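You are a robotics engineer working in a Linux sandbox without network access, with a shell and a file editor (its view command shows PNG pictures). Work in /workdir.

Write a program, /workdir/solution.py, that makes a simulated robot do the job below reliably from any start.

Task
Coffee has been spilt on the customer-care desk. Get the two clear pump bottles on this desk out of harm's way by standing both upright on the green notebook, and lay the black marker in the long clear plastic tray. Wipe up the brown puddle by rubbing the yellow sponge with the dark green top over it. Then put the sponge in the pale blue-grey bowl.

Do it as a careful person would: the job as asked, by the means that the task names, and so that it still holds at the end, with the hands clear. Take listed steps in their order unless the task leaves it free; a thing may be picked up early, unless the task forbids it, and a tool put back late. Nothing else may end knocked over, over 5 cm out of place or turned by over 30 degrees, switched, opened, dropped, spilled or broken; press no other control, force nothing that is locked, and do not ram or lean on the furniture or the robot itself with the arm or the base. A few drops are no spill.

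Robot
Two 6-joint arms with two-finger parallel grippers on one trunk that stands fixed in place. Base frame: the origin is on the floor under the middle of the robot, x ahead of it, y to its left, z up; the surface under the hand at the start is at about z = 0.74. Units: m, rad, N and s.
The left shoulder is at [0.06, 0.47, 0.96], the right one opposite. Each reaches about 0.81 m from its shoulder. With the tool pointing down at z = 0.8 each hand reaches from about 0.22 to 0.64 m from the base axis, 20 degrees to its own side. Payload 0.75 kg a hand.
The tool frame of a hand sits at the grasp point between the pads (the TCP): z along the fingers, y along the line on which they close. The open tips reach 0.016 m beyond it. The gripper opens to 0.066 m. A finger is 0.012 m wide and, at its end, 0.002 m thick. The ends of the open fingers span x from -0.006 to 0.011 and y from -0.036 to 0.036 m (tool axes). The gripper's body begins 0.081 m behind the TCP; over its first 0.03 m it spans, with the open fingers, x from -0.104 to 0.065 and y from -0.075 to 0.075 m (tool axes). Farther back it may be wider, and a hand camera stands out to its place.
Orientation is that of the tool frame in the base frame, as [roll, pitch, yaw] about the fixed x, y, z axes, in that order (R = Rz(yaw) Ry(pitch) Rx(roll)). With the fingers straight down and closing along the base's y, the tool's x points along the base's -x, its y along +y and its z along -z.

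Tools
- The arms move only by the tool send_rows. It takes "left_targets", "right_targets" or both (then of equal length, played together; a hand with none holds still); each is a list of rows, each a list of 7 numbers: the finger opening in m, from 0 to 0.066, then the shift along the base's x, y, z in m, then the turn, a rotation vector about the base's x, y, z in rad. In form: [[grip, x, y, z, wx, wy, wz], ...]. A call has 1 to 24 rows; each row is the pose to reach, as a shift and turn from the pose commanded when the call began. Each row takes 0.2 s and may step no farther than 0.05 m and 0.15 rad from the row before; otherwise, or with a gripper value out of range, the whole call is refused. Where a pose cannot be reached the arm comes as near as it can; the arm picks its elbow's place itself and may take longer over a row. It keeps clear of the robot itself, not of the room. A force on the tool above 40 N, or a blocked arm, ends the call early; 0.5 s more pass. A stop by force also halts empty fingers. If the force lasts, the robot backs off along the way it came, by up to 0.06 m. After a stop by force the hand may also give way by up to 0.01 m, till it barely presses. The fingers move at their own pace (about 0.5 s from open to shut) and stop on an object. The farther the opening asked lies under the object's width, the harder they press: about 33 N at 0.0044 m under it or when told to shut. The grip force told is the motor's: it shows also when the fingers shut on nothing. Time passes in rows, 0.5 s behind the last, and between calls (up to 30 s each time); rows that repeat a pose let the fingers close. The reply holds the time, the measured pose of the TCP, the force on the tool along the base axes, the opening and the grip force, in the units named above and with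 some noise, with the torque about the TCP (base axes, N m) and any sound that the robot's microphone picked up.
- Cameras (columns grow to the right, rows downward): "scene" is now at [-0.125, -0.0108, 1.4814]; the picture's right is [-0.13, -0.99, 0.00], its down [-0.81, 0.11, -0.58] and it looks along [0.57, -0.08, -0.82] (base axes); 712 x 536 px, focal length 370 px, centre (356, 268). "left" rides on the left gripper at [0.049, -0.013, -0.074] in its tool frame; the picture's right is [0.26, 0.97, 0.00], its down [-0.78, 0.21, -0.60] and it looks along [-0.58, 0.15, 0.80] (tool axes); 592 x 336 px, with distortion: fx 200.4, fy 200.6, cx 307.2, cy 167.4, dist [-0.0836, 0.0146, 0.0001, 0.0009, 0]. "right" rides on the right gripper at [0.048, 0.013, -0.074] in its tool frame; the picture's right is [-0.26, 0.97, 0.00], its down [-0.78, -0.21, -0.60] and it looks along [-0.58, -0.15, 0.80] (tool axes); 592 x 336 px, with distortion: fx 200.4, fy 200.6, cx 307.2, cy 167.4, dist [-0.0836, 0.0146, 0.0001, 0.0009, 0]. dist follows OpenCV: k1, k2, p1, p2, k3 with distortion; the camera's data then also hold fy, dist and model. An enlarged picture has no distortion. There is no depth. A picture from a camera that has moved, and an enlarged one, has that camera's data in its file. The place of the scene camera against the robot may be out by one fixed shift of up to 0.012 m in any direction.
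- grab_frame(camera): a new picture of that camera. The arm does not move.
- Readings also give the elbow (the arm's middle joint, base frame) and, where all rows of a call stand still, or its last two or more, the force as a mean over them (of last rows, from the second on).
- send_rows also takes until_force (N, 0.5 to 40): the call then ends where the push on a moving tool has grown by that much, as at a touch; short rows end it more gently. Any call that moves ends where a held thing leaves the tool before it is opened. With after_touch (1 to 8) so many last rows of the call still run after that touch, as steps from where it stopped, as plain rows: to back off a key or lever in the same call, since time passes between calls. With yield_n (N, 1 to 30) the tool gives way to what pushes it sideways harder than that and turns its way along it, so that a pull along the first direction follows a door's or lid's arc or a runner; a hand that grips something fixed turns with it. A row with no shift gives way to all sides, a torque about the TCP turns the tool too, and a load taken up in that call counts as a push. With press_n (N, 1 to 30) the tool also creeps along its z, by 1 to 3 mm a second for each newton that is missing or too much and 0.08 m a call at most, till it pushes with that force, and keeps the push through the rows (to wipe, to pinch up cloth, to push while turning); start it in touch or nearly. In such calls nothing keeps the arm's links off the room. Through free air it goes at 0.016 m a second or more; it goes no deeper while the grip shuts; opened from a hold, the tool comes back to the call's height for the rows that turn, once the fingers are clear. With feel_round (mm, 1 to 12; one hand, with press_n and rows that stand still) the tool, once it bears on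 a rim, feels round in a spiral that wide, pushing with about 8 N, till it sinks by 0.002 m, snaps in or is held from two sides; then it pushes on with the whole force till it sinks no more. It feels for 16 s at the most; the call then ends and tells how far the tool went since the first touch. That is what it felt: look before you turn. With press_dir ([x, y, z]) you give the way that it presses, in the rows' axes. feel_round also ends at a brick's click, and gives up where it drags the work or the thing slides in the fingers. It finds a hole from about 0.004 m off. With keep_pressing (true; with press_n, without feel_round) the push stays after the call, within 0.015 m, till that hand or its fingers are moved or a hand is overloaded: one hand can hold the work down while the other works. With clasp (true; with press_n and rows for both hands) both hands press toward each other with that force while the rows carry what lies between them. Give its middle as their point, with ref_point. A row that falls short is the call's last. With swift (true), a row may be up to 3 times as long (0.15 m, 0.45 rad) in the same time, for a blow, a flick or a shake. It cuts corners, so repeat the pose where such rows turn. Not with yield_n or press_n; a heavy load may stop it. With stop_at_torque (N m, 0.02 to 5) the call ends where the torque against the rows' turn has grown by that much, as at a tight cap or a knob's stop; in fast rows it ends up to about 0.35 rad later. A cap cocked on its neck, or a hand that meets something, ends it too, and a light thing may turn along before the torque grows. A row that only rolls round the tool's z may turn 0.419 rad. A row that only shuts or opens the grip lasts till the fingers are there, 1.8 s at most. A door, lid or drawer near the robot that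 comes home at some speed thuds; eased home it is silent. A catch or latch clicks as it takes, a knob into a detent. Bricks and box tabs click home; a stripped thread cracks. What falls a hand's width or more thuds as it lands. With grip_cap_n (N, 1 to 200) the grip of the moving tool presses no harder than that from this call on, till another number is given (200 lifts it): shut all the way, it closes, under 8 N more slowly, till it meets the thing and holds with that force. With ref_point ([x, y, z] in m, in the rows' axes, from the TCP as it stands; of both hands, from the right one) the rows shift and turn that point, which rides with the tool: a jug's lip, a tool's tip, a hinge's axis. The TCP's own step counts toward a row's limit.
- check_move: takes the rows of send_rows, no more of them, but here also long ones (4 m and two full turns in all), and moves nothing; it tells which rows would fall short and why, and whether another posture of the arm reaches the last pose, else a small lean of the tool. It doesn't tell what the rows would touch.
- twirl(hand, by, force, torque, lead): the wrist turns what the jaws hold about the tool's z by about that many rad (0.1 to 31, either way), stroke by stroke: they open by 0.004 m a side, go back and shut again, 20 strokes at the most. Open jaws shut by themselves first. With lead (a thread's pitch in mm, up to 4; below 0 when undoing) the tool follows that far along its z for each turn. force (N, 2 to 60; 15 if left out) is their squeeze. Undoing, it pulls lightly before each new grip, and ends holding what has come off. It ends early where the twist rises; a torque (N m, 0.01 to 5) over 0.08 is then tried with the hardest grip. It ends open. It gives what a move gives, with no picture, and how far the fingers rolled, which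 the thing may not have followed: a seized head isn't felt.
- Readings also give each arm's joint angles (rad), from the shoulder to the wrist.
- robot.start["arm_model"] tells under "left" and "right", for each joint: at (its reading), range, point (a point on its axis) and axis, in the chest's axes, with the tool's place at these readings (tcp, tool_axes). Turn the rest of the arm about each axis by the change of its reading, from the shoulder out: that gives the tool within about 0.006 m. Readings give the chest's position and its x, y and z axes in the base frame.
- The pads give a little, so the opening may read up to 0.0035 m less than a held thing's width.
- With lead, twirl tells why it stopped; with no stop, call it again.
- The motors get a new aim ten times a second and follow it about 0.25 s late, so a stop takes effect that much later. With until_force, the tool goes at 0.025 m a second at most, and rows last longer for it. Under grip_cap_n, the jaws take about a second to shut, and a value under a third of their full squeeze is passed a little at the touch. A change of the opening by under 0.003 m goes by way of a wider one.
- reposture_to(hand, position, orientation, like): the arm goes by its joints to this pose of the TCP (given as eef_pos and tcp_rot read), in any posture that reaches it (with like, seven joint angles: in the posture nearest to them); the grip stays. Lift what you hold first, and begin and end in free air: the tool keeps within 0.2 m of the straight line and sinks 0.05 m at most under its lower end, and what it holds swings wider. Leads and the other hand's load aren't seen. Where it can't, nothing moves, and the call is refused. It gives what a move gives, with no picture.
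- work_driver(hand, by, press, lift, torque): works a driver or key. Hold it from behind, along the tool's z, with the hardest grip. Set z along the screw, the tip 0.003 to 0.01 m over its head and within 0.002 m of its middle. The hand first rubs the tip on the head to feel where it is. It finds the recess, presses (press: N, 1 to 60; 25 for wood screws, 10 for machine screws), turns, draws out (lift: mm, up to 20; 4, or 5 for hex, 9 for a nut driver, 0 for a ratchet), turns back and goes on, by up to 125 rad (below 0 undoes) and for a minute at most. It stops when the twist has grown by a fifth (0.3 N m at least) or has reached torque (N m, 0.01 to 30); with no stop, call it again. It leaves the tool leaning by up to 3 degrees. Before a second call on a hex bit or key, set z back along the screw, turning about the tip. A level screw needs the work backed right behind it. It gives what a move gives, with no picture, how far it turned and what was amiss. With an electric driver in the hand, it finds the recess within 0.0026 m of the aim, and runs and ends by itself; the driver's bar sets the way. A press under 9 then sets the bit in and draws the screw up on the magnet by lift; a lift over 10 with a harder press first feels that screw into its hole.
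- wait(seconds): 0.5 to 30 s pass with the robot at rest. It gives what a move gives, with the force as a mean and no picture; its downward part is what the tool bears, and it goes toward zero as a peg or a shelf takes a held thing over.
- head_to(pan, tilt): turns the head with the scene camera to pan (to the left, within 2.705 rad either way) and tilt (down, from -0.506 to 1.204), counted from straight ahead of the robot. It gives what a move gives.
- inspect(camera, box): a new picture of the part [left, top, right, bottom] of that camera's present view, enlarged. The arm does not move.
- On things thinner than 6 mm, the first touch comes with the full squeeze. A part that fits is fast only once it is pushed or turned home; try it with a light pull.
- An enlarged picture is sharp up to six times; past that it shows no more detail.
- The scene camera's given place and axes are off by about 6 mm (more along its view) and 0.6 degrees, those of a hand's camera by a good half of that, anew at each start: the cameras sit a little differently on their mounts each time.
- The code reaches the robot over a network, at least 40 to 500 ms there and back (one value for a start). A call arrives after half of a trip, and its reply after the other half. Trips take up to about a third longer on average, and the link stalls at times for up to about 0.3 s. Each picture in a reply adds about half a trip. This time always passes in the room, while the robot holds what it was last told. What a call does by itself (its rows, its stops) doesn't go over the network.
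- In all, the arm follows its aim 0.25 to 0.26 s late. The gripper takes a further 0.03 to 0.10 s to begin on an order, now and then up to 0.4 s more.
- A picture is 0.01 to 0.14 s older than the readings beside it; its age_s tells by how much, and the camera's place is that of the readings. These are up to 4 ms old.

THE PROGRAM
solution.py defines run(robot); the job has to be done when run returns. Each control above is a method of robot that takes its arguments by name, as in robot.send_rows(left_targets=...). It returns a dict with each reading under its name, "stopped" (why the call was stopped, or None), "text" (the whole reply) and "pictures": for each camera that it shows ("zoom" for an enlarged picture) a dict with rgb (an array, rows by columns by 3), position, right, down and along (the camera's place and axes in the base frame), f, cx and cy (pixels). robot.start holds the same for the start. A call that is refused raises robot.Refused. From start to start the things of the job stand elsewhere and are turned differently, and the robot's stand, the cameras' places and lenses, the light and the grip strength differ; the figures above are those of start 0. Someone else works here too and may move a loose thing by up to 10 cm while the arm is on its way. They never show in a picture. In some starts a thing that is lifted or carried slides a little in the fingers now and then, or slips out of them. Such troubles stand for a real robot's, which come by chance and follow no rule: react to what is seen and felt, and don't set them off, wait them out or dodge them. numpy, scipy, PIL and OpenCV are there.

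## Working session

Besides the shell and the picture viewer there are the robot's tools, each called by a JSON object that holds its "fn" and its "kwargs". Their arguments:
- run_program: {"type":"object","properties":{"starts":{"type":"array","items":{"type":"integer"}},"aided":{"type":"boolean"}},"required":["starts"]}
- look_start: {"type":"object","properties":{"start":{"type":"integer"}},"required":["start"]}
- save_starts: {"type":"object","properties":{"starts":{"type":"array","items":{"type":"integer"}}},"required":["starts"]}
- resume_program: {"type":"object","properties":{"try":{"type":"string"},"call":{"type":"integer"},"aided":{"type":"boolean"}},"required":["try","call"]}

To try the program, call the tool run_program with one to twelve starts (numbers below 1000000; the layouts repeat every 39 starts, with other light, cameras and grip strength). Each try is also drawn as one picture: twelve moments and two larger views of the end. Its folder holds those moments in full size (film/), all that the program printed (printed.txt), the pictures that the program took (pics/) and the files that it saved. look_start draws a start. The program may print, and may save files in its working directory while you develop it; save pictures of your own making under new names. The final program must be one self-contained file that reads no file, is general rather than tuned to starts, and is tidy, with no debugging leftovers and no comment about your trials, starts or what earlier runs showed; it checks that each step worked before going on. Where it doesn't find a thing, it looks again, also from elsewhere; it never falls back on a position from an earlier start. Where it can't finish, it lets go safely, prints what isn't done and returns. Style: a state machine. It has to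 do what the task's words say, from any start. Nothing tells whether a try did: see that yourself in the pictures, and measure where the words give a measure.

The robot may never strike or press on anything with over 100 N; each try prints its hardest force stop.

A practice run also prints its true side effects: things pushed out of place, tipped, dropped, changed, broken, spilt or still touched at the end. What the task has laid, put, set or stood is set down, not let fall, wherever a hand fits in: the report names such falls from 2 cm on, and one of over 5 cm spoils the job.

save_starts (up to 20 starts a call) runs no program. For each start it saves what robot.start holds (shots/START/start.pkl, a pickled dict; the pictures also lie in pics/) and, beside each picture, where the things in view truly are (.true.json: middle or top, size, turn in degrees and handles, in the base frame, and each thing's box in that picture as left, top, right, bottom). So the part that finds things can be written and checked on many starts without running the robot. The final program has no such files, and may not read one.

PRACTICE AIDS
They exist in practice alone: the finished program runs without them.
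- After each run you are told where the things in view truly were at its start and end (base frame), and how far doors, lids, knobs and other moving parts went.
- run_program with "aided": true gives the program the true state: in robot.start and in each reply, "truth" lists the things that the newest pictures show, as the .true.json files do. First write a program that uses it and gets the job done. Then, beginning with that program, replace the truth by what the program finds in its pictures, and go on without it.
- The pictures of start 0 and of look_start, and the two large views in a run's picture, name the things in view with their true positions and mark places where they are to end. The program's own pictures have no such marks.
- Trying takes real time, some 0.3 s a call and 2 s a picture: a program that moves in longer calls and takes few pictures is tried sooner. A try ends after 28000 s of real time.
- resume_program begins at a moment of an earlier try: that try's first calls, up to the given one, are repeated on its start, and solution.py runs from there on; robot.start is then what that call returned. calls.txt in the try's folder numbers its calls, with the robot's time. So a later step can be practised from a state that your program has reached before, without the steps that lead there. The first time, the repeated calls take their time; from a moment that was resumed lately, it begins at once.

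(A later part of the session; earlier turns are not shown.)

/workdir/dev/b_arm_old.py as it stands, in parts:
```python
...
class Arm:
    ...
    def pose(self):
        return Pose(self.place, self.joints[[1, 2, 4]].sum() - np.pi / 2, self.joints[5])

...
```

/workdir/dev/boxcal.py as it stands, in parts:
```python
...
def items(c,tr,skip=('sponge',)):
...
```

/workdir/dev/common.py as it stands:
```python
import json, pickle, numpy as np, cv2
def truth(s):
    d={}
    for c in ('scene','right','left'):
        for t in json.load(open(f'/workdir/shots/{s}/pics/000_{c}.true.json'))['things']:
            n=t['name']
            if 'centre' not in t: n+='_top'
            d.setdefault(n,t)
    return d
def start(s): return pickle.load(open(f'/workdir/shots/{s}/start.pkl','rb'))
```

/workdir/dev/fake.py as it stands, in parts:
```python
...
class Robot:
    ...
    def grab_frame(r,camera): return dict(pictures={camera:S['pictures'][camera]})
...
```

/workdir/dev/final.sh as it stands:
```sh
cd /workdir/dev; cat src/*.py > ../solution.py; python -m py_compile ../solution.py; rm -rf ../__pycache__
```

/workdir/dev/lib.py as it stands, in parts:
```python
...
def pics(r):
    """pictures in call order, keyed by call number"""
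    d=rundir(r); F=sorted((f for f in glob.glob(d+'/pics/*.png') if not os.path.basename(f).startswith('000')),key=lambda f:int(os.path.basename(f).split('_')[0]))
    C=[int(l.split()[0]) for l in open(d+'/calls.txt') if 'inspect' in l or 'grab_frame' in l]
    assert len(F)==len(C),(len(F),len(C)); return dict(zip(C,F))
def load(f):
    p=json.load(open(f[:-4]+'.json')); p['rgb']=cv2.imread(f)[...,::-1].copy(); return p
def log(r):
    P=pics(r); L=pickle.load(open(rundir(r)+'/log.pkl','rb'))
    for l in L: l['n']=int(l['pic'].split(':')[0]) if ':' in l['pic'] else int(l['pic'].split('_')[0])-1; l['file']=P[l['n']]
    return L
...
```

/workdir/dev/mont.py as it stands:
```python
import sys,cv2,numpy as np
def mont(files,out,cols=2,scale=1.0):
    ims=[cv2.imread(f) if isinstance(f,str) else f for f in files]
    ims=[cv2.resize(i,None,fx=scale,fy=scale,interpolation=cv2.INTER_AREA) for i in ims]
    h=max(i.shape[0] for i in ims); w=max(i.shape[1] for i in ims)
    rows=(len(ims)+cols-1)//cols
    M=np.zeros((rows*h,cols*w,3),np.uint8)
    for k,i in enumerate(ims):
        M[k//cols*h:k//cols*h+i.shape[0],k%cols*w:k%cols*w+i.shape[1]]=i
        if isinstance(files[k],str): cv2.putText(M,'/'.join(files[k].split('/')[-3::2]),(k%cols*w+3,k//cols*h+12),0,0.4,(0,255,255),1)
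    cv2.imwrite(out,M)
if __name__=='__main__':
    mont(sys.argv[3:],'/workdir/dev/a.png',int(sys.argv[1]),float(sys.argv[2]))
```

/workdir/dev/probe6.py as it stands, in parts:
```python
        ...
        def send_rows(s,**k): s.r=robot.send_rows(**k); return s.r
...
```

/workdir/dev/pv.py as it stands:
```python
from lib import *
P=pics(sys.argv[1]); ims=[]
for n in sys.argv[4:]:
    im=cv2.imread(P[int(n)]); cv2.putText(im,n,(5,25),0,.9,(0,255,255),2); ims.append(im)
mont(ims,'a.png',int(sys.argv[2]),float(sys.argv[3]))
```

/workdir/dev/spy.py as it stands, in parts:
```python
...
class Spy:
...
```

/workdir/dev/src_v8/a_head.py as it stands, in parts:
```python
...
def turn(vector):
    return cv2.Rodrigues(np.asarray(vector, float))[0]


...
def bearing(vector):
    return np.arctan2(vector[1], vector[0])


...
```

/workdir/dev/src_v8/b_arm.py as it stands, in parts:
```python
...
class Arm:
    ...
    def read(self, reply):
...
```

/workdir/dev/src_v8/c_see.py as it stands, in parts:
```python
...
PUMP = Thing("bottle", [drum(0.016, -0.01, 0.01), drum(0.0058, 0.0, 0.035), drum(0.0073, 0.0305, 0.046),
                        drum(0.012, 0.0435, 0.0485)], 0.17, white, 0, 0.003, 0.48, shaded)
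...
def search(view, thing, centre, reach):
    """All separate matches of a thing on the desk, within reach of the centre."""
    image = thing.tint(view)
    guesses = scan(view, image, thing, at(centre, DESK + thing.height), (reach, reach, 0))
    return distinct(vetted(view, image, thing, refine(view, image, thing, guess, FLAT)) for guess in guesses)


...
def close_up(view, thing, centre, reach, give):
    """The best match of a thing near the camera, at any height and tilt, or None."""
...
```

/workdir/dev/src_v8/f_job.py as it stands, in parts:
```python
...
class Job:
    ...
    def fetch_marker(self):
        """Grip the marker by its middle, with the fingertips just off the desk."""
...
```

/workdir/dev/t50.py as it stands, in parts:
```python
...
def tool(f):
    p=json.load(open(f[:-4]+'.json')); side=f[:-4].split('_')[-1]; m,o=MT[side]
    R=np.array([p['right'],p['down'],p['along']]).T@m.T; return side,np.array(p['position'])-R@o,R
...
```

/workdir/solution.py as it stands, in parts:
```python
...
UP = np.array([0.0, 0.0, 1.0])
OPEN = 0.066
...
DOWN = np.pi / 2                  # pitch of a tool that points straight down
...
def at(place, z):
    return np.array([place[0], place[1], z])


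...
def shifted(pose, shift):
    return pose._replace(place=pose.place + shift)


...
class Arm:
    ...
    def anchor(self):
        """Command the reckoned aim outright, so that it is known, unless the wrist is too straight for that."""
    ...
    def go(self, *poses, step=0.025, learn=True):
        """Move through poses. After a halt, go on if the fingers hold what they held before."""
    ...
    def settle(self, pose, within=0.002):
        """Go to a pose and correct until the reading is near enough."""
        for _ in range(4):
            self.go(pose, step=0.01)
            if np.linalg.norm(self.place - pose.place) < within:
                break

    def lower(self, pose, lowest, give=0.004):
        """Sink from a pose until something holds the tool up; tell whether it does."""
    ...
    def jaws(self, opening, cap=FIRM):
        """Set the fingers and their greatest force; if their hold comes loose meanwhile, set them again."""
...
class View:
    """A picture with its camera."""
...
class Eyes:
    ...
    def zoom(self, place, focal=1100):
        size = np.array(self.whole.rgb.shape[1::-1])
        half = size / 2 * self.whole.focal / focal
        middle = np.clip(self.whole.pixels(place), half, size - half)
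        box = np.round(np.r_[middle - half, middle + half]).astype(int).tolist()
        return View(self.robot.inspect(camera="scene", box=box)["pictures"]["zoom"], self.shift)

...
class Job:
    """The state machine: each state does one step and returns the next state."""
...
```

View /workdir/dev/a.png

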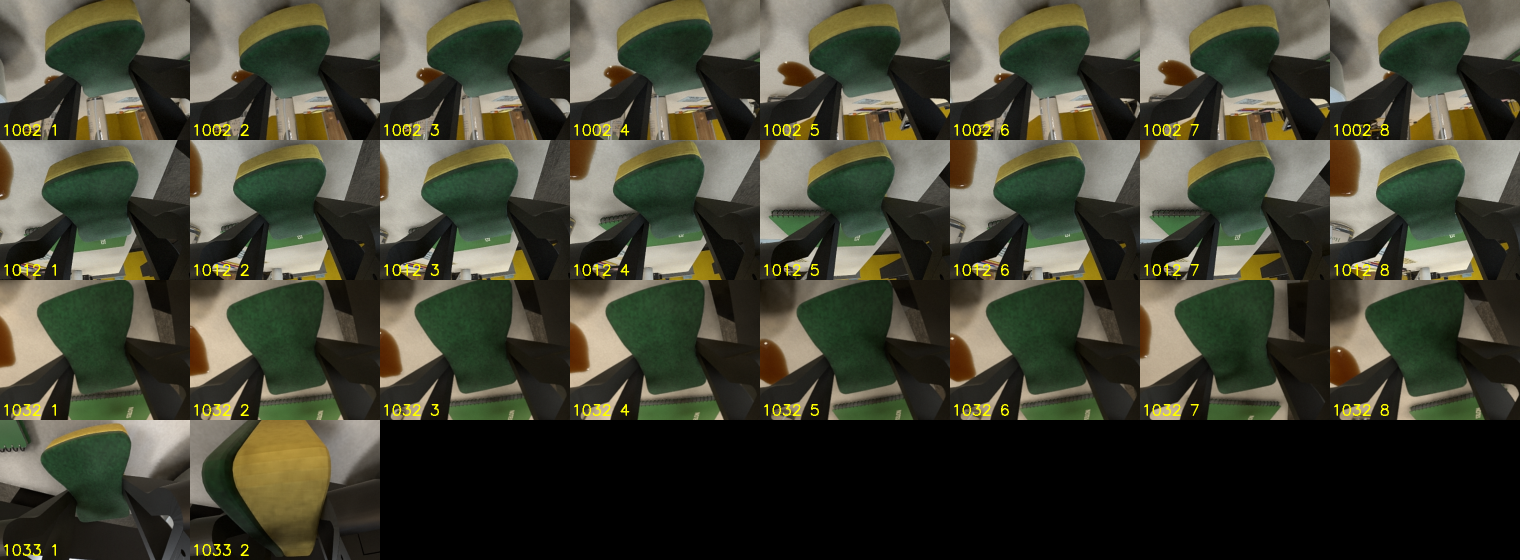

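```bash
cd /workdir/dev; python t50.py 050; sed -n 44,52p ../runs/050_start1033/out.txt | cut -c1-150; python pv.py 050_start1033 3 0.8 21 45 48
```

```text
050_start1002 r first+1 f0.61 s0.96 along  -0.1 out   0.7 depth   7.8 skew  -7.4 lean 19.9 tilt   0.0 pitch -28 z 0.774
050_start1002 r first+1 f0.61 s0.96 along  -1.5 out   1.4 depth   5.3 skew  -8.8 lean 19.8 tilt  -0.0 pitch -28 z 0.773
050_start1002 r first+1 f0.60 s0.96 along  -2.0 out   0.8 depth   6.7 skew  -7.6 lean 20.2 tilt   0.3 pitch -28 z 0.774
050_start1002 r first+1 f0.60 s0.96 along  -1.4 out   0.9 depth   5.8 skew  -9.4 lean 19.8 tilt   0.0 pitch -28 z 0.774
050_start1002 r first+1 f0.61 s0.96 along  -2.4 out   0.8 depth   6.6 skew  -9.9 lean 20.5 tilt   0.7 pitch -28 z 0.774
050_start1002 r first+1 f0.61 s0.96 along  -1.8 out   0.8 depth   6.7 skew  -8.9 lean 19.8 tilt  -0.0 pitch -28 z 0.774
050_start1002 r first+1 f0.61 s0.96 along  -2.6 out   0.7 depth   6.2 skew  -8.7 lean 20.1 tilt   0.2 pitch -28 z 0.773
050_start1002 r first+1 f0.63 s0.96 along  -1.8 out   0.8 depth   7.2 skew  -8.0 lean 20.0 tilt   0.1 pitch -28 z 0.774
050_start1012 r first-1 f0.54 s0.76 along  -0.5 out   0.2 depth   2.3 skew   5.8 lean 19.7 tilt  -0.1 pitch -19 z 0.767
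050_start1012 r first-1 f0.54 s0.70 along   0.3 out  -0.3 depth   0.9 skew   5.5 lean 20.6 tilt   1.1 pitch -19 z 0.767
050_start1012 r first-1 f0.54 s0.62 along  -1.2 out  -0.8 depth  -2.7 skew   5.9 lean 12.0 tilt  -7.2 pitch -19 z 0.769
050_start1012 r first+1 f0.57 s0.72 along  -4.1 out  -0.2 depth  -0.7 skew  -4.1 lean 16.1 tilt  -3.9 pitch -19 z 0.766
050_start1012 r first+1 f0.55 s0.73 along  -3.3 out  -2.1 depth  10.8 skew  -3.6 lean 26.9 tilt   6.5 pitch -18 z 0.772
050_start1012 r first+1 f0.58 s0.69 along   1.0 out  -1.3 depth  12.0 skew  -6.6 lean 27.0 tilt   6.6 pitch -19 z 0.773
050_start1012 r first+1 f0.55 s0.72 along  -1.8 out  -2.7 depth  12.9 skew  -5.0 lean 27.6 tilt   7.3 pitch -19 z 0.772
050_start1012 r first+1 f0.59 s0.71 along -51.1 out -28.0 depth -13.6 skew -73.9 lean 27.0 tilt   3.1 pitch -19 z 0.744
050_start1032 r first-1 f0.59 s0.95 along   3.6 out  -0.6 depth   4.0 skew   0.2 lean 23.1 tilt   3.2 pitch   0 z 0.764
050_start1032 r first-1 f0.58 s0.92 along   4.2 out  -0.5 depth   4.6 skew   0.8 lean 23.0 tilt   3.0 pitch  -0 z 0.764
050_start1032 r first-1 f0.57 s0.93 along   4.4 out  -0.9 depth   2.8 skew   0.3 lean 23.2 tilt   3.3 pitch  -0 z 0.764
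050_start1032 r first-1 f0.58 s0.92 along   4.5 out  -0.5 depth   5.2 skew   0.6 lean 22.8 tilt   3.0 pitch   0 z 0.764
050_start1032 r first-1 f0.59 s0.92 along   5.3 out  -0.8 depth   5.5 skew   0.4 lean 23.8 tilt   3.9 pitch  -0 z 0.765
050_start1032 r first-1 f0.59 s0.88 along   6.0 out  -0.7 depth   4.4 skew   1.3 lean 23.3 tilt   3.6 pitch  -0 z 0.764
050_start1032 r first-1 f0.48 s0.92 along   4.3 out  -0.7 depth   4.3 skew   0.9 lean 22.1 tilt   2.3 pitch  -0 z 0.765
050_start1032 r first-1 f0.61 s0.92 along   4.1 out  -0.6 depth   4.9 skew   1.0 lean 23.5 tilt   3.6 pitch  -0 z 0.764
050_start1033 r first-1 f0.49 s0.92 along   1.4 out  -0.7 depth   3.7 skew   2.3 lean 18.9 tilt  -0.9 pitch  -9 z 0.766
050_start1033 r first-1 f0.41 s0.84 along   2.7 out   4.5 depth -15.3 skew   4.1 lean 19.2 tilt  -0.7 pitch -10 z 0.766
41   go r [ 0.2462 -0.1003  0.7921] p80 s154 n1 err [ 1.  -0.6 -0.4] F [5.7, 7.6, -1.0] gap 0.0658 0.1
42  see 042:right sponge 0.96 [ 0.2451 -0.1003  0.7629] h37 tilt2.1 [0. 9. 7.]
42  shift [0.0034 0.0271 0.    ]
43   go r [ 0.2361 -0.0888  0.8091] p80 s152 n1 err [-1.2 -0.3 -1.3] F [-2.5, -6.3, -3.7] gap 0.0658 0.0
44 TEXT right hand out of reach, approached as far as the arm can: row 3 (row 3: the arm would meet the robot's body; short by 0.008 m and 0.0 rad)
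44   go r [ 0.2452 -0.1007  0.7881] p80 s154 n2 err [-10.3  12.   18.8] F [1.3, 2.5, 5.5] gap 0.0658 0.2
45  see 045:right sponge 0.84 [ 0.2458 -0.0945  0.7651] h38 tilt4.2 [ 1. 14.  9.]
47   go r [ 0.2522 -0.1099  0.7658] p80 s155 n2 err [ -2.1  -3.7 -10.4] F [-1.3, -3.7, -2.0] gap 0.0658 0.1
48 NOTE 2 open 0.0658 0.1 {'name': 'sponge', 'centre': [0.263, -0.122, 0.773], 'corners': [[0.225, -0.152, 0.753], [0.312, -0.12, 0.754], [0.302, -0.0
```

View /workdir/dev/a.png

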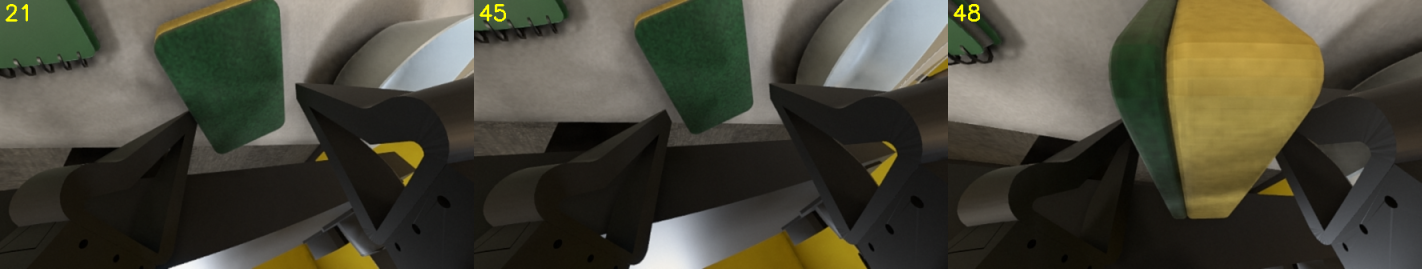

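```bash
cd /workdir/dev; awk '{printf "%s:%s:%s ",$1,$2,substr($4,1,2)}' ../runs/047_start1033/calls.txt | cut -c1-800; echo; echo; awk '{printf "%s:%s ",$1,substr($4,1,2)}' ../runs/047_start1029/calls.txt | sed -E 's/[0-9]+:se /. /g'; python - <<'EOF'
from t50 import *
for n,f in pics('047_start1033').items():
    if n<62 and ('left' in f or 'right' in f): print(n,*tool(f)[:2])
EOF
```

```text
1:0.2:gr 2:1.3:re 3:5.1:se 4:5.4:gr 5:6.5:re 6:10.3:se 7:11.8:he 8:12.0:gr 9:12.5:in 10:12.9:in 11:32.5:se 12:32.8:in 13:33.5:in 14:36.1:se 15:38.2:se 16:38.5:gr 17:41.5:se 18:41.8:gr 19:44.1:se 20:44.4:gr 21:46.3:se 22:48.1:se 23:48.3:gr 24:50.3:se 25:50.6:gr 26:51.0:in 27:53.0:se 28:55.3:se 29:55.6:gr 30:56.0:in 31:56.8:in 32:60.4:se 33:60.6:gr 34:63.4:se 35:63.6:gr 36:66.4:se 37:66.7:gr 38:69.5:se 39:69.7:gr 40:72.5:se 41:72.7:gr 42:75.5:se 43:75.8:gr 44:78.5:se 45:78.8:gr 46:81.5:se 47:81.8:gr 48:82.3:in 49:84.5:se 50:86.3:se 51:88.0:se 52:89.8:se 53:91.5:se 54:92.9:se 55:95.8:se 56:101.4:se 57:101.7:in 58:102.1:in 59:110.7:se 60:111.0:in 61:111.7:in 62:114.4:se 63:116.6:se 64:116.8:gr 65:119.6:se 66:119.8:gr 67:122.2:se 68:122.5:gr 69:124.4:se 70:124.7:gr 71:126.7:se 72:129.1:se 73:12


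1:gr 2:re . 4:gr 5:re . 7:he 8:gr 9:in 10:in . 12:in 13:in . . 16:gr . 18:gr . 20:gr . . 23:gr . 25:gr 26:in . . 29:gr 30:in 31:in . 33:gr . 35:gr . 37:gr . 39:gr . 41:gr . 43:gr . 45:gr . 47:gr 48:in . . . . . . . . . 58:in 59:in . 61:in 62:in . . 65:gr . 67:gr . . 70:gr . . 73:gr . . . . 78:gr . 80:gr . 82:gr . 84:gr 85:in 86:in . 88:gr . 90:gr . 92:gr . 94:gr . 96:gr . 98:re 99:gr . 101:gr . 103:gr . 105:gr . 107:gr 108:in . . . . . . . . 117:in 118:in . 120:in 121:in 122:gr . 124:gr . 126:gr 127:in . . . . . . . 135:in . . 138:in . . . . . . . . . . . . . 152:in 153:in . 155:in 156:gr . 158:gr . 160:gr . . . . 165:gr . . . . . . . . . . . . . . 180:in . 182:in 183:in . . . . . . . . . . 194:gr . . . . . . . . . . . . 207:re 208:gr . . . . . . . . . . . 220:gr . . 223:in 224:in 225:in 1 left [0.392 0.611 0.938]
4 right [ 0.356 -0.295  1.079]
16 left [0.428 0.003 0.914]
18 left [ 0.468 -0.001  0.912]
20 left [ 0.484 -0.02   0.915]
23 left [ 0.48  -0.019  0.913]
25 left [ 0.481 -0.021  0.916]
29 left [ 0.482 -0.02   0.941]
33 left [0.456 0.003 0.942]
35 left [0.43  0.024 0.944]
37 left [0.402 0.044 0.943]
39 left [0.378 0.067 0.945]
41 left [0.352 0.087 0.946]
43 left [0.326 0.11  0.946]
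45 left [0.301 0.13  0.947]
47 left [0.274 0.154 0.945]
```

View /workdir/runs/047_start1029/film.png

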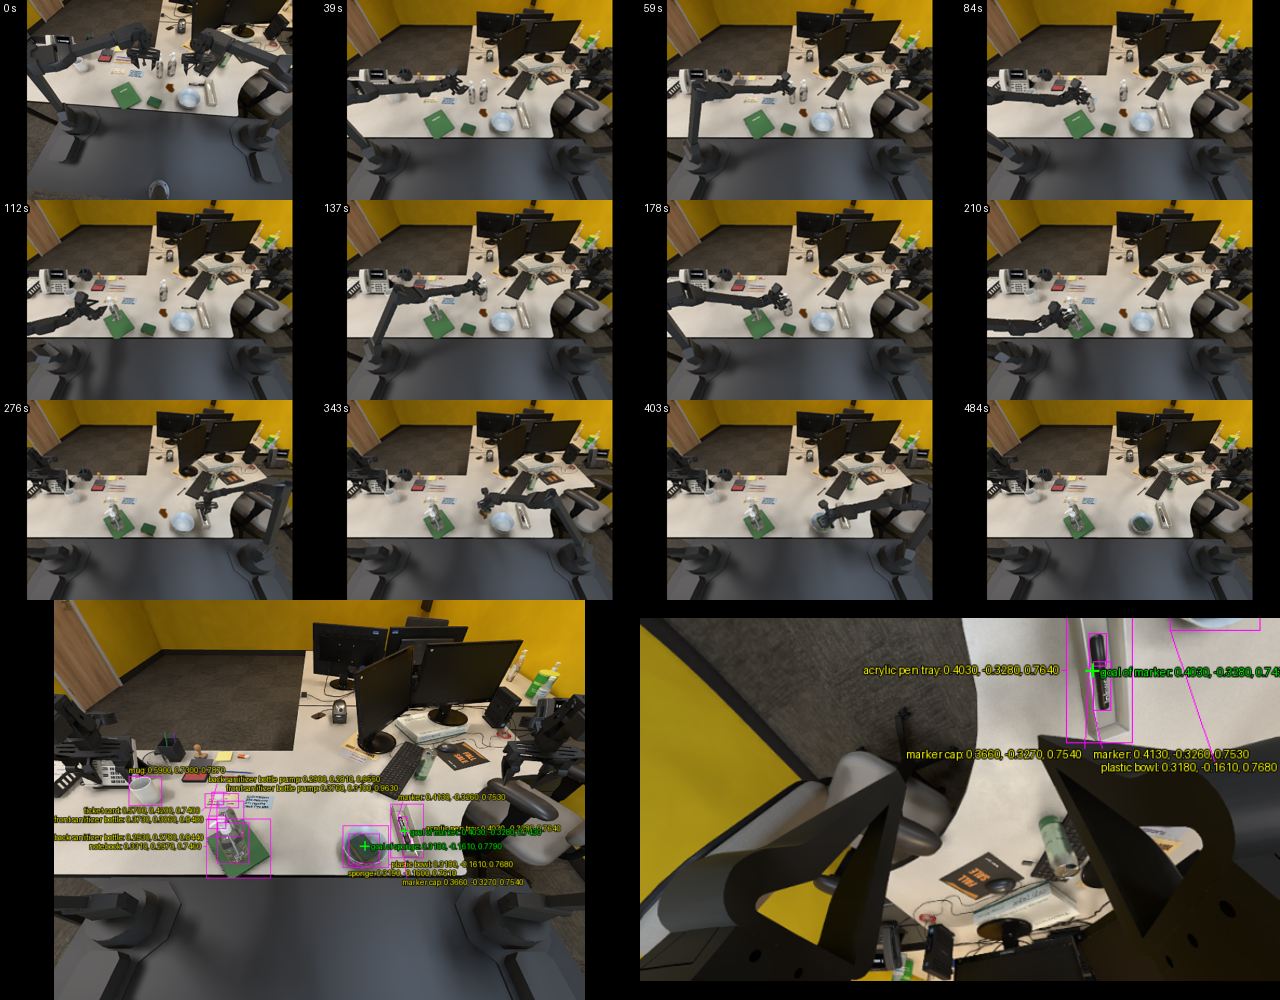

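```bash
cd /workdir/dev; cat > probe_g.py <<'EOF'


def run(robot):
    global SPY
    SPY=Spy(robot); r=SPY
    job=Job(r); arm=job.arm=job.arms[0]
    job.eyes.whole=View(r.grab_frame(camera='scene')['pictures']['scene']); c=arm.place-UP*0.05
    def show(tag):
        r.grab_frame(camera='left'); job.eyes.zoom(c,1500)
        print(tag,SPY.last['left_eef_pos'],SPY.T['front sanitizer bottle']['centre'],SPY.T['front sanitizer bottle pump']['centre'])
    show('down')
    r.send_rows(left_targets=[[OPEN,0,0,0,0,0,0]]*2); show('open')
    for k in range(4):
        d=-arm.axes[:,2]*0.02
        r.send_rows(left_targets=[[OPEN,*(d/2),0,0,0],[OPEN,*d,0,0,0]]); show('back')
EOF
cat src/*.py spy.py probe_g.py > ../solution.py
```

```text
(no output)
```

{"fn": "resume_program", "kwargs": {"try": "047_start1033", "call": 53, "aided": true}}

```text
start 1033: the program ran to its end; ended at 103 s after 18 calls; force stops 0; side effects: sponge was laid on the spill, not wiped over it; picture: runs/051_start1033/film.png
truly, at the start (base frame, m): front sanitizer bottle middle [0.467, -0.032, 0.835], turned -144.0 degrees; notebook middle [0.288, 0.099, 0.746], turned 21.0 degrees; back sanitizer bottle middle [0.624, -0.134, 0.831], turned -23.0 degrees; marker middle [0.43, -0.333, 0.749], turned -180.0 degrees; acrylic pen tray top [0.353, -0.43, 0.743], turned -180.0 degrees; sponge middle [0.251, -0.094, 0.756]; plastic bowl middle [0.293, -0.274, 0.768], turned 32.0 degrees; mug middle [0.54, 0.63, 0.787], turned 20.0 degrees; coaching phone speaker key middle [0.591, 0.731, 0.78], slid to 0.0 (shut 0.0, open 0.002); coaching phone mute key middle [0.608, 0.731, 0.801], slid to 0.0 (shut 0.0, open 0.002); coaching phone hold key middle [0.626, 0.731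, 0.823], slid to 0.0 (shut 0.0, open 0.002); coaching phone hash key middle [0.591, 0.765, 0.78], slid to 0.0 (shut 0.0, open 0.002); coaching phone nine key middle [0.603, 0.765, 0.795], slid to 0.0 (shut 0.0, open 0.002); coaching phone six key middle [0.615, 0.765, 0.809], slid to 0.0 (shut 0.0, open 0.002); coaching phone three key middle [0.626, 0.765, 0.823], slid to 0.0 (shut 0.0, open 0.002); coaching phone zero key middle [0.591, 0.786, 0.78], slid to 0.0 (shut 0.0, open 0.002)
truly, at the end (base frame, m): front sanitizer bottle middle [0.255, 0.171, 0.848], turned -137.0 degrees; notebook middle [0.288, 0.099, 0.746], turned 21.0 degrees; back sanitizer bottle middle [0.624, -0.134, 0.831], turned -23.0 degrees; marker middle [0.43, -0.333, 0.749], turned -180.0 degrees; acrylic pen tray top [0.353, -0.43, 0.743], turned -180.0 degrees; sponge middle [0.251, -0.094, 0.756]; plastic bowl middle [0.293, -0.274, 0.768], turned 32.0 degrees; front sanitizer bottle pump middle [0.255, 0.176, 0.963], slid to -0.0 (shut 0.0, open 0.013); acrylic pen tray middle [0.353, -0.43, 0.764], turned -180.0 degrees; extension card middle [0.51, 0.16, 0.74], turned -94.0 degrees; marker cap middle [0.429, -0.38, 0.75], turned -180.0 degrees; ticket card middle [0.52, 0.32, 0.74], turned -87.0 degrees; control key middle [0.541, -0.434, 0.754], slid to 0.0 (shut 0.0, open 0.003); function key middle [0.561, -0.448, 0.754], slid to 0.0 (shut 0.0, open 0.003); shift key middle [0.56, -0.424, 0.755], slid to 0.0 (shut 0.0, open 0.003); alt key middle [0.58, -0.461, 0.754], slid to 0.0 (shut 0.0, open 0.003)
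truly, parts that move: coaching phone speaker key slides from 0 (shut) to 2 (open) mm: 0 at the start, 0 to 0 on the way, 0 at the end; coaching phone mute key slides from 0 (shut) to 2 (open) mm: 0 at the start, 0 to 0 on the way, 0 at the end; coaching phone hold key slides from 0 (shut) to 2 (open) mm: 0 at the start, 0 to 0 on the way, 0 at the end; coaching phone hash key slides from 0 (shut) to 2 (open) mm: 0 at the start, 0 to 0 on the way, 0 at the end; coaching phone nine key slides from 0 (shut) to 2 (open) mm: 0 at the start, 0 to 0 on the way, 0 at the end; coaching phone six key slides from 0 (shut) to 2 (open) mm: 0 at the start, 0 to 0 on the way, 0 at the end; coaching phone three key slides from 0 (shut) to 2 (open) mm: 0 at the start, 0 to 0 on the way, 0 at the end; coaching phone zero key slides from 0 (shut) to 2 (open) mm: 0 at the start, 0 to 0 on the way, 0 at the end
down [0.2746, 0.1541, 0.9285] [0.257, 0.158, 0.85] [0.257, 0.147, 0.965]
open [0.2748, 0.1543, 0.9285] [0.255, 0.171, 0.848] [0.255, 0.176, 0.963]
back [0.2668, 0.167, 0.9372] [0.255, 0.171, 0.848] [0.255, 0.176, 0.963]
back [0.2571, 0.1827, 0.9479] [0.255, 0.171, 0.848] [0.255, 0.176, 0.963]
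back [0.2477, 0.1962, 0.9595] [0.255, 0.171, 0.848] [0.255, 0.176, 0.963]
back [0.237, 0.2098, 0.9702] [0.255, 0.171, 0.848] [0.255, 0.176, 0.963]
```

```bash
cd /workdir/dev; sh final.sh; python - <<'EOF'
from lib import *
F=sorted(glob.glob('/workdir/runs/051_start1033/pics/*.png'))
F=[f for f in F if 'scene' not in f][-12:]
mont([np.vstack([cv2.imread(a)[:300,90:500],cv2.imread(b)[60:500,130:540]]) for a,b in zip(F[0::2],F[1::2])],'a.png',6,0.65)
EOF
```

```text
(no output)
```

View /workdir/dev/a.png

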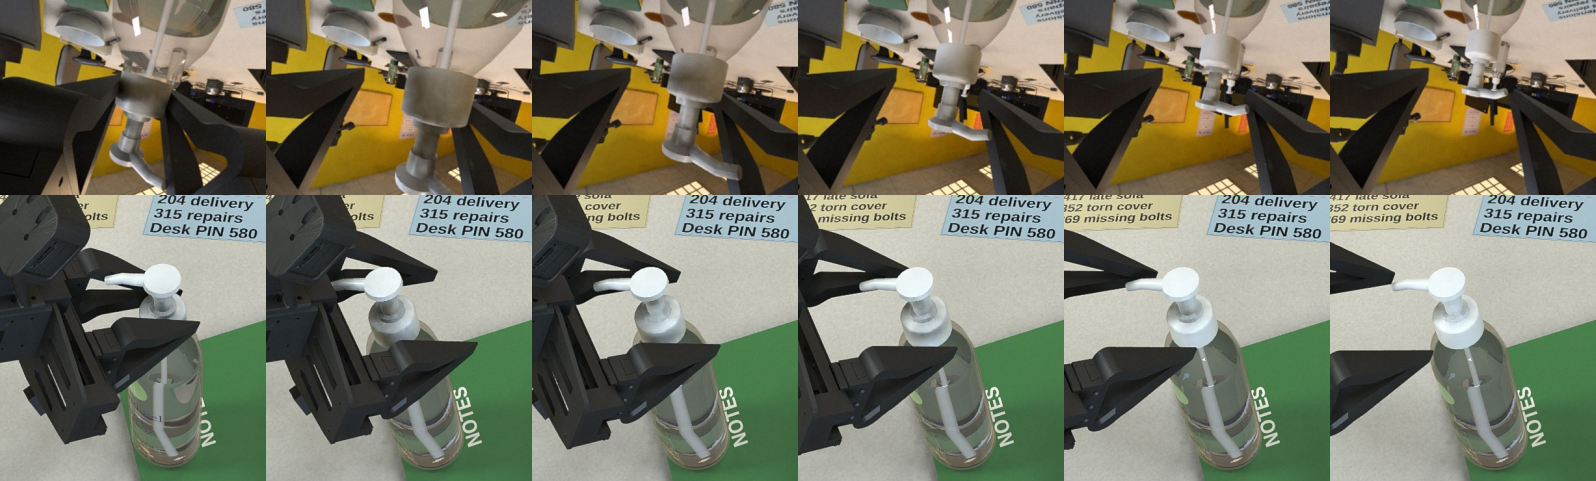

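```bash
cd /workdir/dev; cat > t51.py <<'EOF'
from t50 import *
G=np.array([.05,.05,.01,.3,.3,.5])
def lean(v,c):
    s=close_up(v,PUMP,c,(0.009,0.009,0.018),G)
    return s
for r in sys.argv[1:]:
    print(r)
    P=pics(r); out=[]
    for n,f in P.items():
        if 'left' in f or 'right' in f:
            side,p,R=tool(f)
            if 0.89<p[2]<1.0 and R[2,2]>-0.95:
                s=lean(View(load(f)),p-UP*0.008); H=turn(UP*bearing(R[:,2]))
                out.append('%d:'%n+('%.2f(%.0f,%.0f)'%(s.score,*np.degrees(s.axes[:,2]@H)[:2]) if s else '-')+('*' if p[2]>0.922 else ''))
    print('  ',*out)
EOF
python t51.py 047_start1033 046_start1023 047_start1024 047_start1032 047_start1027
```

```text
047_start1033
   16:0.52(-1,0) 18:0.63(16,1) 20:0.66(10,2) 23:0.77(6,4) 25:0.67(10,2) 29:0.71(11,-3)* 33:0.66(13,-1)* 35:0.71(13,-1)* 37:0.69(12,-2)* 39:0.67(12,-2)* 41:0.70(12,-2)* 43:0.69(11,-3)* 45:0.71(9,-1)* 47:0.72(9,-1)* 64:- 66:0.61(-7,3) 68:0.90(4,1) 70:0.90(4,2) 73:0.82(2,2)* 77:0.86(2,2)* 79:0.85(3,1)* 81:0.84(3,1)* 83:0.84(3,-0)* 85:0.81(4,0)* 87:0.81(2,-0)* 89:0.78(4,-0)* 91:0.82(5,0)* 93:0.83(4,0)* 95:0.82(3,0)*
046_start1023
   16:0.46(-1,-10) 18:0.85(8,-4) 20:0.83(8,-3) 23:0.70(7,-3)* 27:0.71(8,-3)* 29:0.72(7,-3)* 31:0.76(7,-3)* 33:0.75(7,-3)* 35:0.74(7,-3)* 37:0.73(8,-3)* 54:- 56:0.64(-7,0) 58:0.93(7,-1) 61:0.89(6,-6) 63:0.87(6,-6) 65:0.89(6,-6)* 69:0.87(6,-6)* 71:0.87(6,-6)* 73:0.87(6,-6)* 75:0.86(6,-6)* 77:0.82(5,-6)* 79:0.73(-0,-6)* 81:0.77(4,-5)* 83:0.84(4,-5)* 85:0.82(6,-5)* 87:0.78(6,-5)*
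047_start1024
   16:0.47(-5,0) 18:0.67(-9,4)* 20:0.71(2,6)* 23:0.51(-1,-13)* 27:0.57(6,1)* 29:0.81(4,6)* 31:0.76(3,7)* 33:0.74(3,6)* 35:0.74(3,7)* 37:0.62(7,6)* 39:0.73(2,7)* 41:0.74(3,6)* 65:0.53(-10,-3) 67:0.88(2,2) 69:0.87(4,1) 73:0.82(3,1)* 77:0.81(3,1)* 79:0.82(2,1)* 81:0.82(2,2)* 83:0.82(3,2)* 85:0.84(3,2)* 87:0.84(3,2)* 89:0.85(3,2)* 91:0.77(3,1)* 93:0.76(3,2)* 95:0.80(3,1)*
047_start1032
   16:- 18:0.72(3,1) 20:0.91(6,1) 24:0.79(4,2)* 28:0.79(4,2)* 30:0.78(6,2)* 32:0.77(5,2)* 34:0.84(5,3)* 36:0.84(5,2)* 38:0.85(5,3)* 40:0.85(6,3)* 42:0.83(5,2)* 61:- 63:0.93(7,1) 66:0.92(6,1) 69:0.86(5,2) 71:0.84(5,2)* 75:0.81(5,2)* 77:0.84(5,2)* 79:0.80(4,2)* 81:0.80(5,2)* 83:0.78(6,2)* 85:0.84(6,3)* 87:0.83(6,3)* 89:0.84(5,3)*
047_start1027
   16:0.55(8,-6) 18:0.63(-6,-1) 20:0.85(4,-2) 23:0.82(4,-3)* 27:0.81(4,-3)* 29:0.86(4,-3)* 31:0.86(3,-3)* 33:0.86(4,-3)* 35:0.83(4,-3)* 37:0.80(4,-3)* 39:0.81(4,-4)* 41:0.80(3,-4)* 59:0.45(5,-3) 61:0.70(-3,-2) 63:0.88(6,-4) 66:0.81(3,-3)* 70:0.81(3,-4)* 72:0.80(3,-3)* 74:0.75(4,-4)* 76:0.78(3,-3)* 78:0.78(3,-3)* 80:0.81(3,-3)* 82:0.82(4,-3)* 84:0.82(4,-3)* 86:0.79(4,-3)* 88:0.75(4,-4)*
```

```bash
cd /workdir/dev; python pv.py 047_start1033 3 0.8 18 20 23 25 29 47
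```

```text
(no output)
```

View /workdir/dev/a.png

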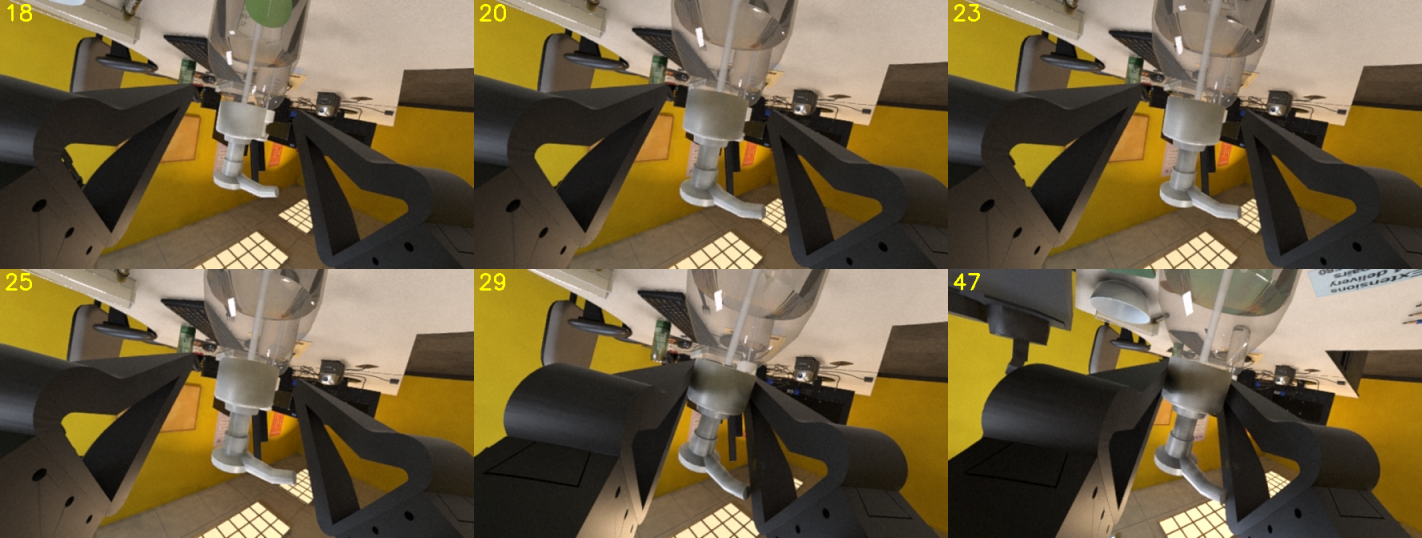

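```bash
cd /workdir/dev; ls src; grep -l "def scan" src/*; grep -l "class Eyes" src/*; grep -l "def plan_strokes" src/*; grep -l "def fetch_sponge" src/*; grep -l "def yellow" src/*; grep -l "^SPONGE = " src/*; grep -l "^SQUEEZED" src/*; grep -l "^HELD_SPONGE" src/*
```

```text
a_head.py
b_arm.py
c_see.py
d_eyes.py
e_plan.py
f_job.py
src/c_see.py
src/d_eyes.py
src/e_plan.py
src/f_job.py
src/c_see.py
src/c_see.py
src/f_job.py
src/e_plan.py
```

```bash
cd /workdir/dev; python - <<'EOF'
import glob,re,numpy as np
R=[]
for f in sorted(glob.glob('/workdir/runs/03[0-9]_*/out.txt')+glob.glob('/workdir/runs/040_*/out.txt')):
    s=open(f).read()
    m=re.search(r'STATE fetch_marker((?:(?!STATE).)*)STATE lay_marker',s,re.S)
    if not m: continue
    t=m.group(1); see=re.findall(r'marker ([\d.]+) \[([^\]]*)\]',t); lo=re.findall(r'lower True \[([^\]]*)\]',t); p=re.findall(r' p(\d+) ',t)
    if see and lo: R.append((float(see[-1][1].split()[2])-.749,float(lo[-1].split()[2])-.756,int(p[-1])))
R=np.array(R); x,y=R[:,0]*1e3,R[:,1]*1e3
print(len(R),x.mean(),x.std(),y.mean(),y.std(),np.polyfit(x,y,1),np.corrcoef(x,y)[0,1])
print(sorted(zip(x.round().astype(int).tolist(),y.round().astype(int).tolist())))
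EOF
```

```text
54 -0.0888888888888894 2.1602183245858573 1.4222222222222176 1.6317074295971328 [0.09225112 1.43042232] 0.12213130333412107
[(-4, 0), (-3, 1), (-3, 1), (-3, 2), (-2, 0), (-2, 0), (-2, 0), (-2, 1), (-2, 1), (-2, 1), (-2, 1), (-2, 1), (-2, 1), (-2, 1), (-2, 2), (-2, 2), (-2, 2), (-1, 0), (-1, 0), (-1, 1), (-1, 1), (-1, 1), (-1, 2), (-1, 3), (-1, 3), (0, 0), (0, 0), (0, 0), (0, 0), (0, 1), (0, 2), (0, 2), (0, 2), (0, 2), (0, 2), (0, 3), (1, 0), (1, 1), (1, 1), (1, 1), (1, 1), (1, 2), (1, 2), (1, 12), (2, 0), (2, 1), (2, 1), (3, 1), (3, 1), (3, 1), (4, 1), (4, 2), (4, 2), (7, 2)]
```

```bash
cd /workdir/dev; cat > probe_g.py <<'EOF'


def run(robot):
    global SPY
    SPY=Spy(robot); r=SPY
    job=Job(r); arm=job.arm=job.arms[1]
    r.send_rows(right_targets=[[OPEN,0,0,0.01*k,0,0,0] for k in range(1,6)])
    arm.read(SPY.last); arm.anchor()
    p=shifted(arm.pose._replace(pitch=DOWN,roll=0.0),np.array([0.085,0.0,0]))
    for g in (OPEN,0.004):
        arm.jaws(g); arm.settle(p); arm.settle(p._replace(place=at(p.place,0.785)))
        print(g,arm.lower(p._replace(place=at(p.place,0.775)),0.73,give=0.003),arm.place)
        arm.go(p)
EOF
cat src/*.py spy.py probe_g.py > ../solution.py
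```

```text
(no output)
```

{"fn": "resume_program", "kwargs": {"try": "047_start1033", "call": 154, "aided": true}}

```text
start 1033: the program ran to its end; ended at 322 s after 22 calls; force stops 0; side effects: sponge was laid on the spill, not wiped over it; picture: runs/052_start1033/film.png
truly, at the start (base frame, m): front sanitizer bottle middle [0.467, -0.032, 0.835], turned -144.0 degrees; notebook middle [0.288, 0.099, 0.746], turned 21.0 degrees; back sanitizer bottle middle [0.624, -0.134, 0.831], turned -23.0 degrees; marker middle [0.43, -0.333, 0.749], turned -180.0 degrees; acrylic pen tray top [0.353, -0.43, 0.743], turned -180.0 degrees; sponge middle [0.251, -0.094, 0.756]; plastic bowl middle [0.293, -0.274, 0.768], turned 32.0 degrees; mug middle [0.54, 0.63, 0.787], turned 20.0 degrees; coaching phone speaker key middle [0.591, 0.731, 0.78], slid to 0.0 (shut 0.0, open 0.002); coaching phone mute key middle [0.608, 0.731, 0.801], slid to 0.0 (shut 0.0, open 0.002); coaching phone hold key middle [0.626, 0.731, 0.823], slid to 0.0 (shut 0.0, open 0.002); coaching phone hash key middle [0.591, 0.765, 0.78], slid to 0.0 (shut 0.0, open 0.002); coaching phone nine key middle [0.603, 0.765, 0.795], slid to 0.0 (shut 0.0, open 0.002); coaching phone six key middle [0.615, 0.765, 0.809], slid to 0.0 (shut 0.0, open 0.002); coaching phone three key middle [0.626, 0.765, 0.823], slid to 0.0 (shut 0.0, open 0.002); coaching phone zero key middle [0.591, 0.786, 0.78], slid to 0.0 (shut 0.0, open 0.002)
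truly, at the end (base frame, m): front sanitizer bottle middle [0.255, 0.173, 0.848], turned -137.0 degrees; notebook middle [0.288, 0.099, 0.746], turned 21.0 degrees; back sanitizer bottle middle [0.326, 0.087, 0.844], turned 15.0 degrees; marker middle [0.365, -0.433, 0.753], turned 85.0 degrees; acrylic pen tray top [0.353, -0.433, 0.743], turned 177.0 degrees; sponge middle [0.241, -0.095, 0.756]; plastic bowl middle [0.293, -0.274, 0.768], turned 32.0 degrees; back sanitizer bottle pump middle [0.33, 0.088, 0.955], slid to -0.0 (shut 0.0, open 0.013); extension card middle [0.51, 0.16, 0.74], turned -94.0 degrees; front sanitizer bottle pump middle [0.255, 0.177, 0.963], slid to -0.0 (shut 0.0, open 0.013); marker cap middle [0.318, -0.428, 0.754], turned 85.0 degrees; acrylic pen tray middle [0.353, -0.433, 0.764], turned 177.0 degrees; escape key middle [0.594, -0.352, 0.759], slid to 0.0 (shut 0.0, open 0.003); mug middle [0.54, 0.63, 0.787], turned 20.0 degrees; tick key middle [0.582, -0.37, 0.758], slid to 0.0 (shut 0.0, open 0.003); tab key middle [0.575, -0.388, 0.757], slid to 0.0 (shut 0.0, open 0.003)
truly, parts that move: coaching phone speaker key slides from 0 (shut) to 2 (open) mm: 0 at the start, 0 to 0 on the way, 0 at the end; coaching phone mute key slides from 0 (shut) to 2 (open) mm: 0 at the start, 0 to 0 on the way, 0 at the end; coaching phone hold key slides from 0 (shut) to 2 (open) mm: 0 at the start, 0 to 0 on the way, 0 at the end; coaching phone hash key slides from 0 (shut) to 2 (open) mm: 0 at the start, 0 to 0 on the way, 0 at the end; coaching phone nine key slides from 0 (shut) to 2 (open) mm: 0 at the start, 0 to 0 on the way, 0 at the end; coaching phone six key slides from 0 (shut) to 2 (open) mm: 0 at the start, 0 to 0 on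 the way, 0 at the end; coaching phone three key slides from 0 (shut) to 2 (open) mm: 0 at the start, 0 to 0 on the way, 0 at the end; coaching phone zero key slides from 0 (shut) to 2 (open) mm: 0 at the start, 0 to 0 on the way, 0 at the end
0.066 True [ 0.3286 -0.0754  0.7556]
0.004 True [ 0.3259 -0.0773  0.7533]
```

```bash
cd /workdir/dev; sh final.sh
```

```text
(no output)
```

```bash
cd /workdir/dev; python - <<'EOF'
from lib import *
P=pics('050_start1012'); ns=sorted(P); ims=[]
for l in log('050_start1012'):
    if l['thing']=='open' and l['cycle'] in(1,5,6,7):
        k=ns.index(l['n']); ims.append(np.vstack([cv2.imread(P[n])[:240,150:450] for n in ns[k-1:k+1]]))
mont(ims,'a.png',4,1.25)
EOF
grep -B3 -E 'NOTE [1567] open' ../runs/050_start1012/out.txt | grep ' go ' | cut -c1-120
```

```text
19   go r [ 0.3729 -0.0463  0.7906] p70 s44 n2 err [ 1.4  0.1 -0.2] F [3.0, 2.7, -1.4] gap 0.0659 0.0
22   go r [ 0.3615 -0.0478  0.7683] p70 s43 n2 err [-0.5  0.4 -2.4] F [0.9, 3.0, -2.3] gap 0.0659 0.1
116   go r [ 0.3735 -0.0336  0.7907] p70 s58 n2 err [-0.6 -3.5 -0.1] F [-5.7, -7.7, 0.7] gap 0.0659 0.1
119   go r [ 0.3842 -0.0293  0.7684] p70 s58 n2 err [-1.2 -1.4  1.2] F [-10.8, -12.1, 1.4] gap 0.0659 0.0
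140   go r [ 0.3749 -0.0333  0.7909] p70 s39 n2 err [1.5 2.7 0. ] F [6.1, 10.7, -1.7] gap 0.0659 0.0
143   go r [ 0.3864 -0.0326  0.7685] p70 s40 n2 err [-0.1  0.4  0.1] F [1.4, 2.4, -1.2] gap 0.0659 0.0
164   go r [ 0.3748 -0.033   0.7907] p70 s57 n2 err [-1.9 -1.  -0.7] F [-2.3, -3.1, -1.7] gap 0.0659 0.1
167   go r [ 0.3856 -0.0288  0.7684] p70 s58 n2 err [-0.3 -1.   0.5] F [-7.8, -5.9, 1.3] gap 0.0659 0.0
```

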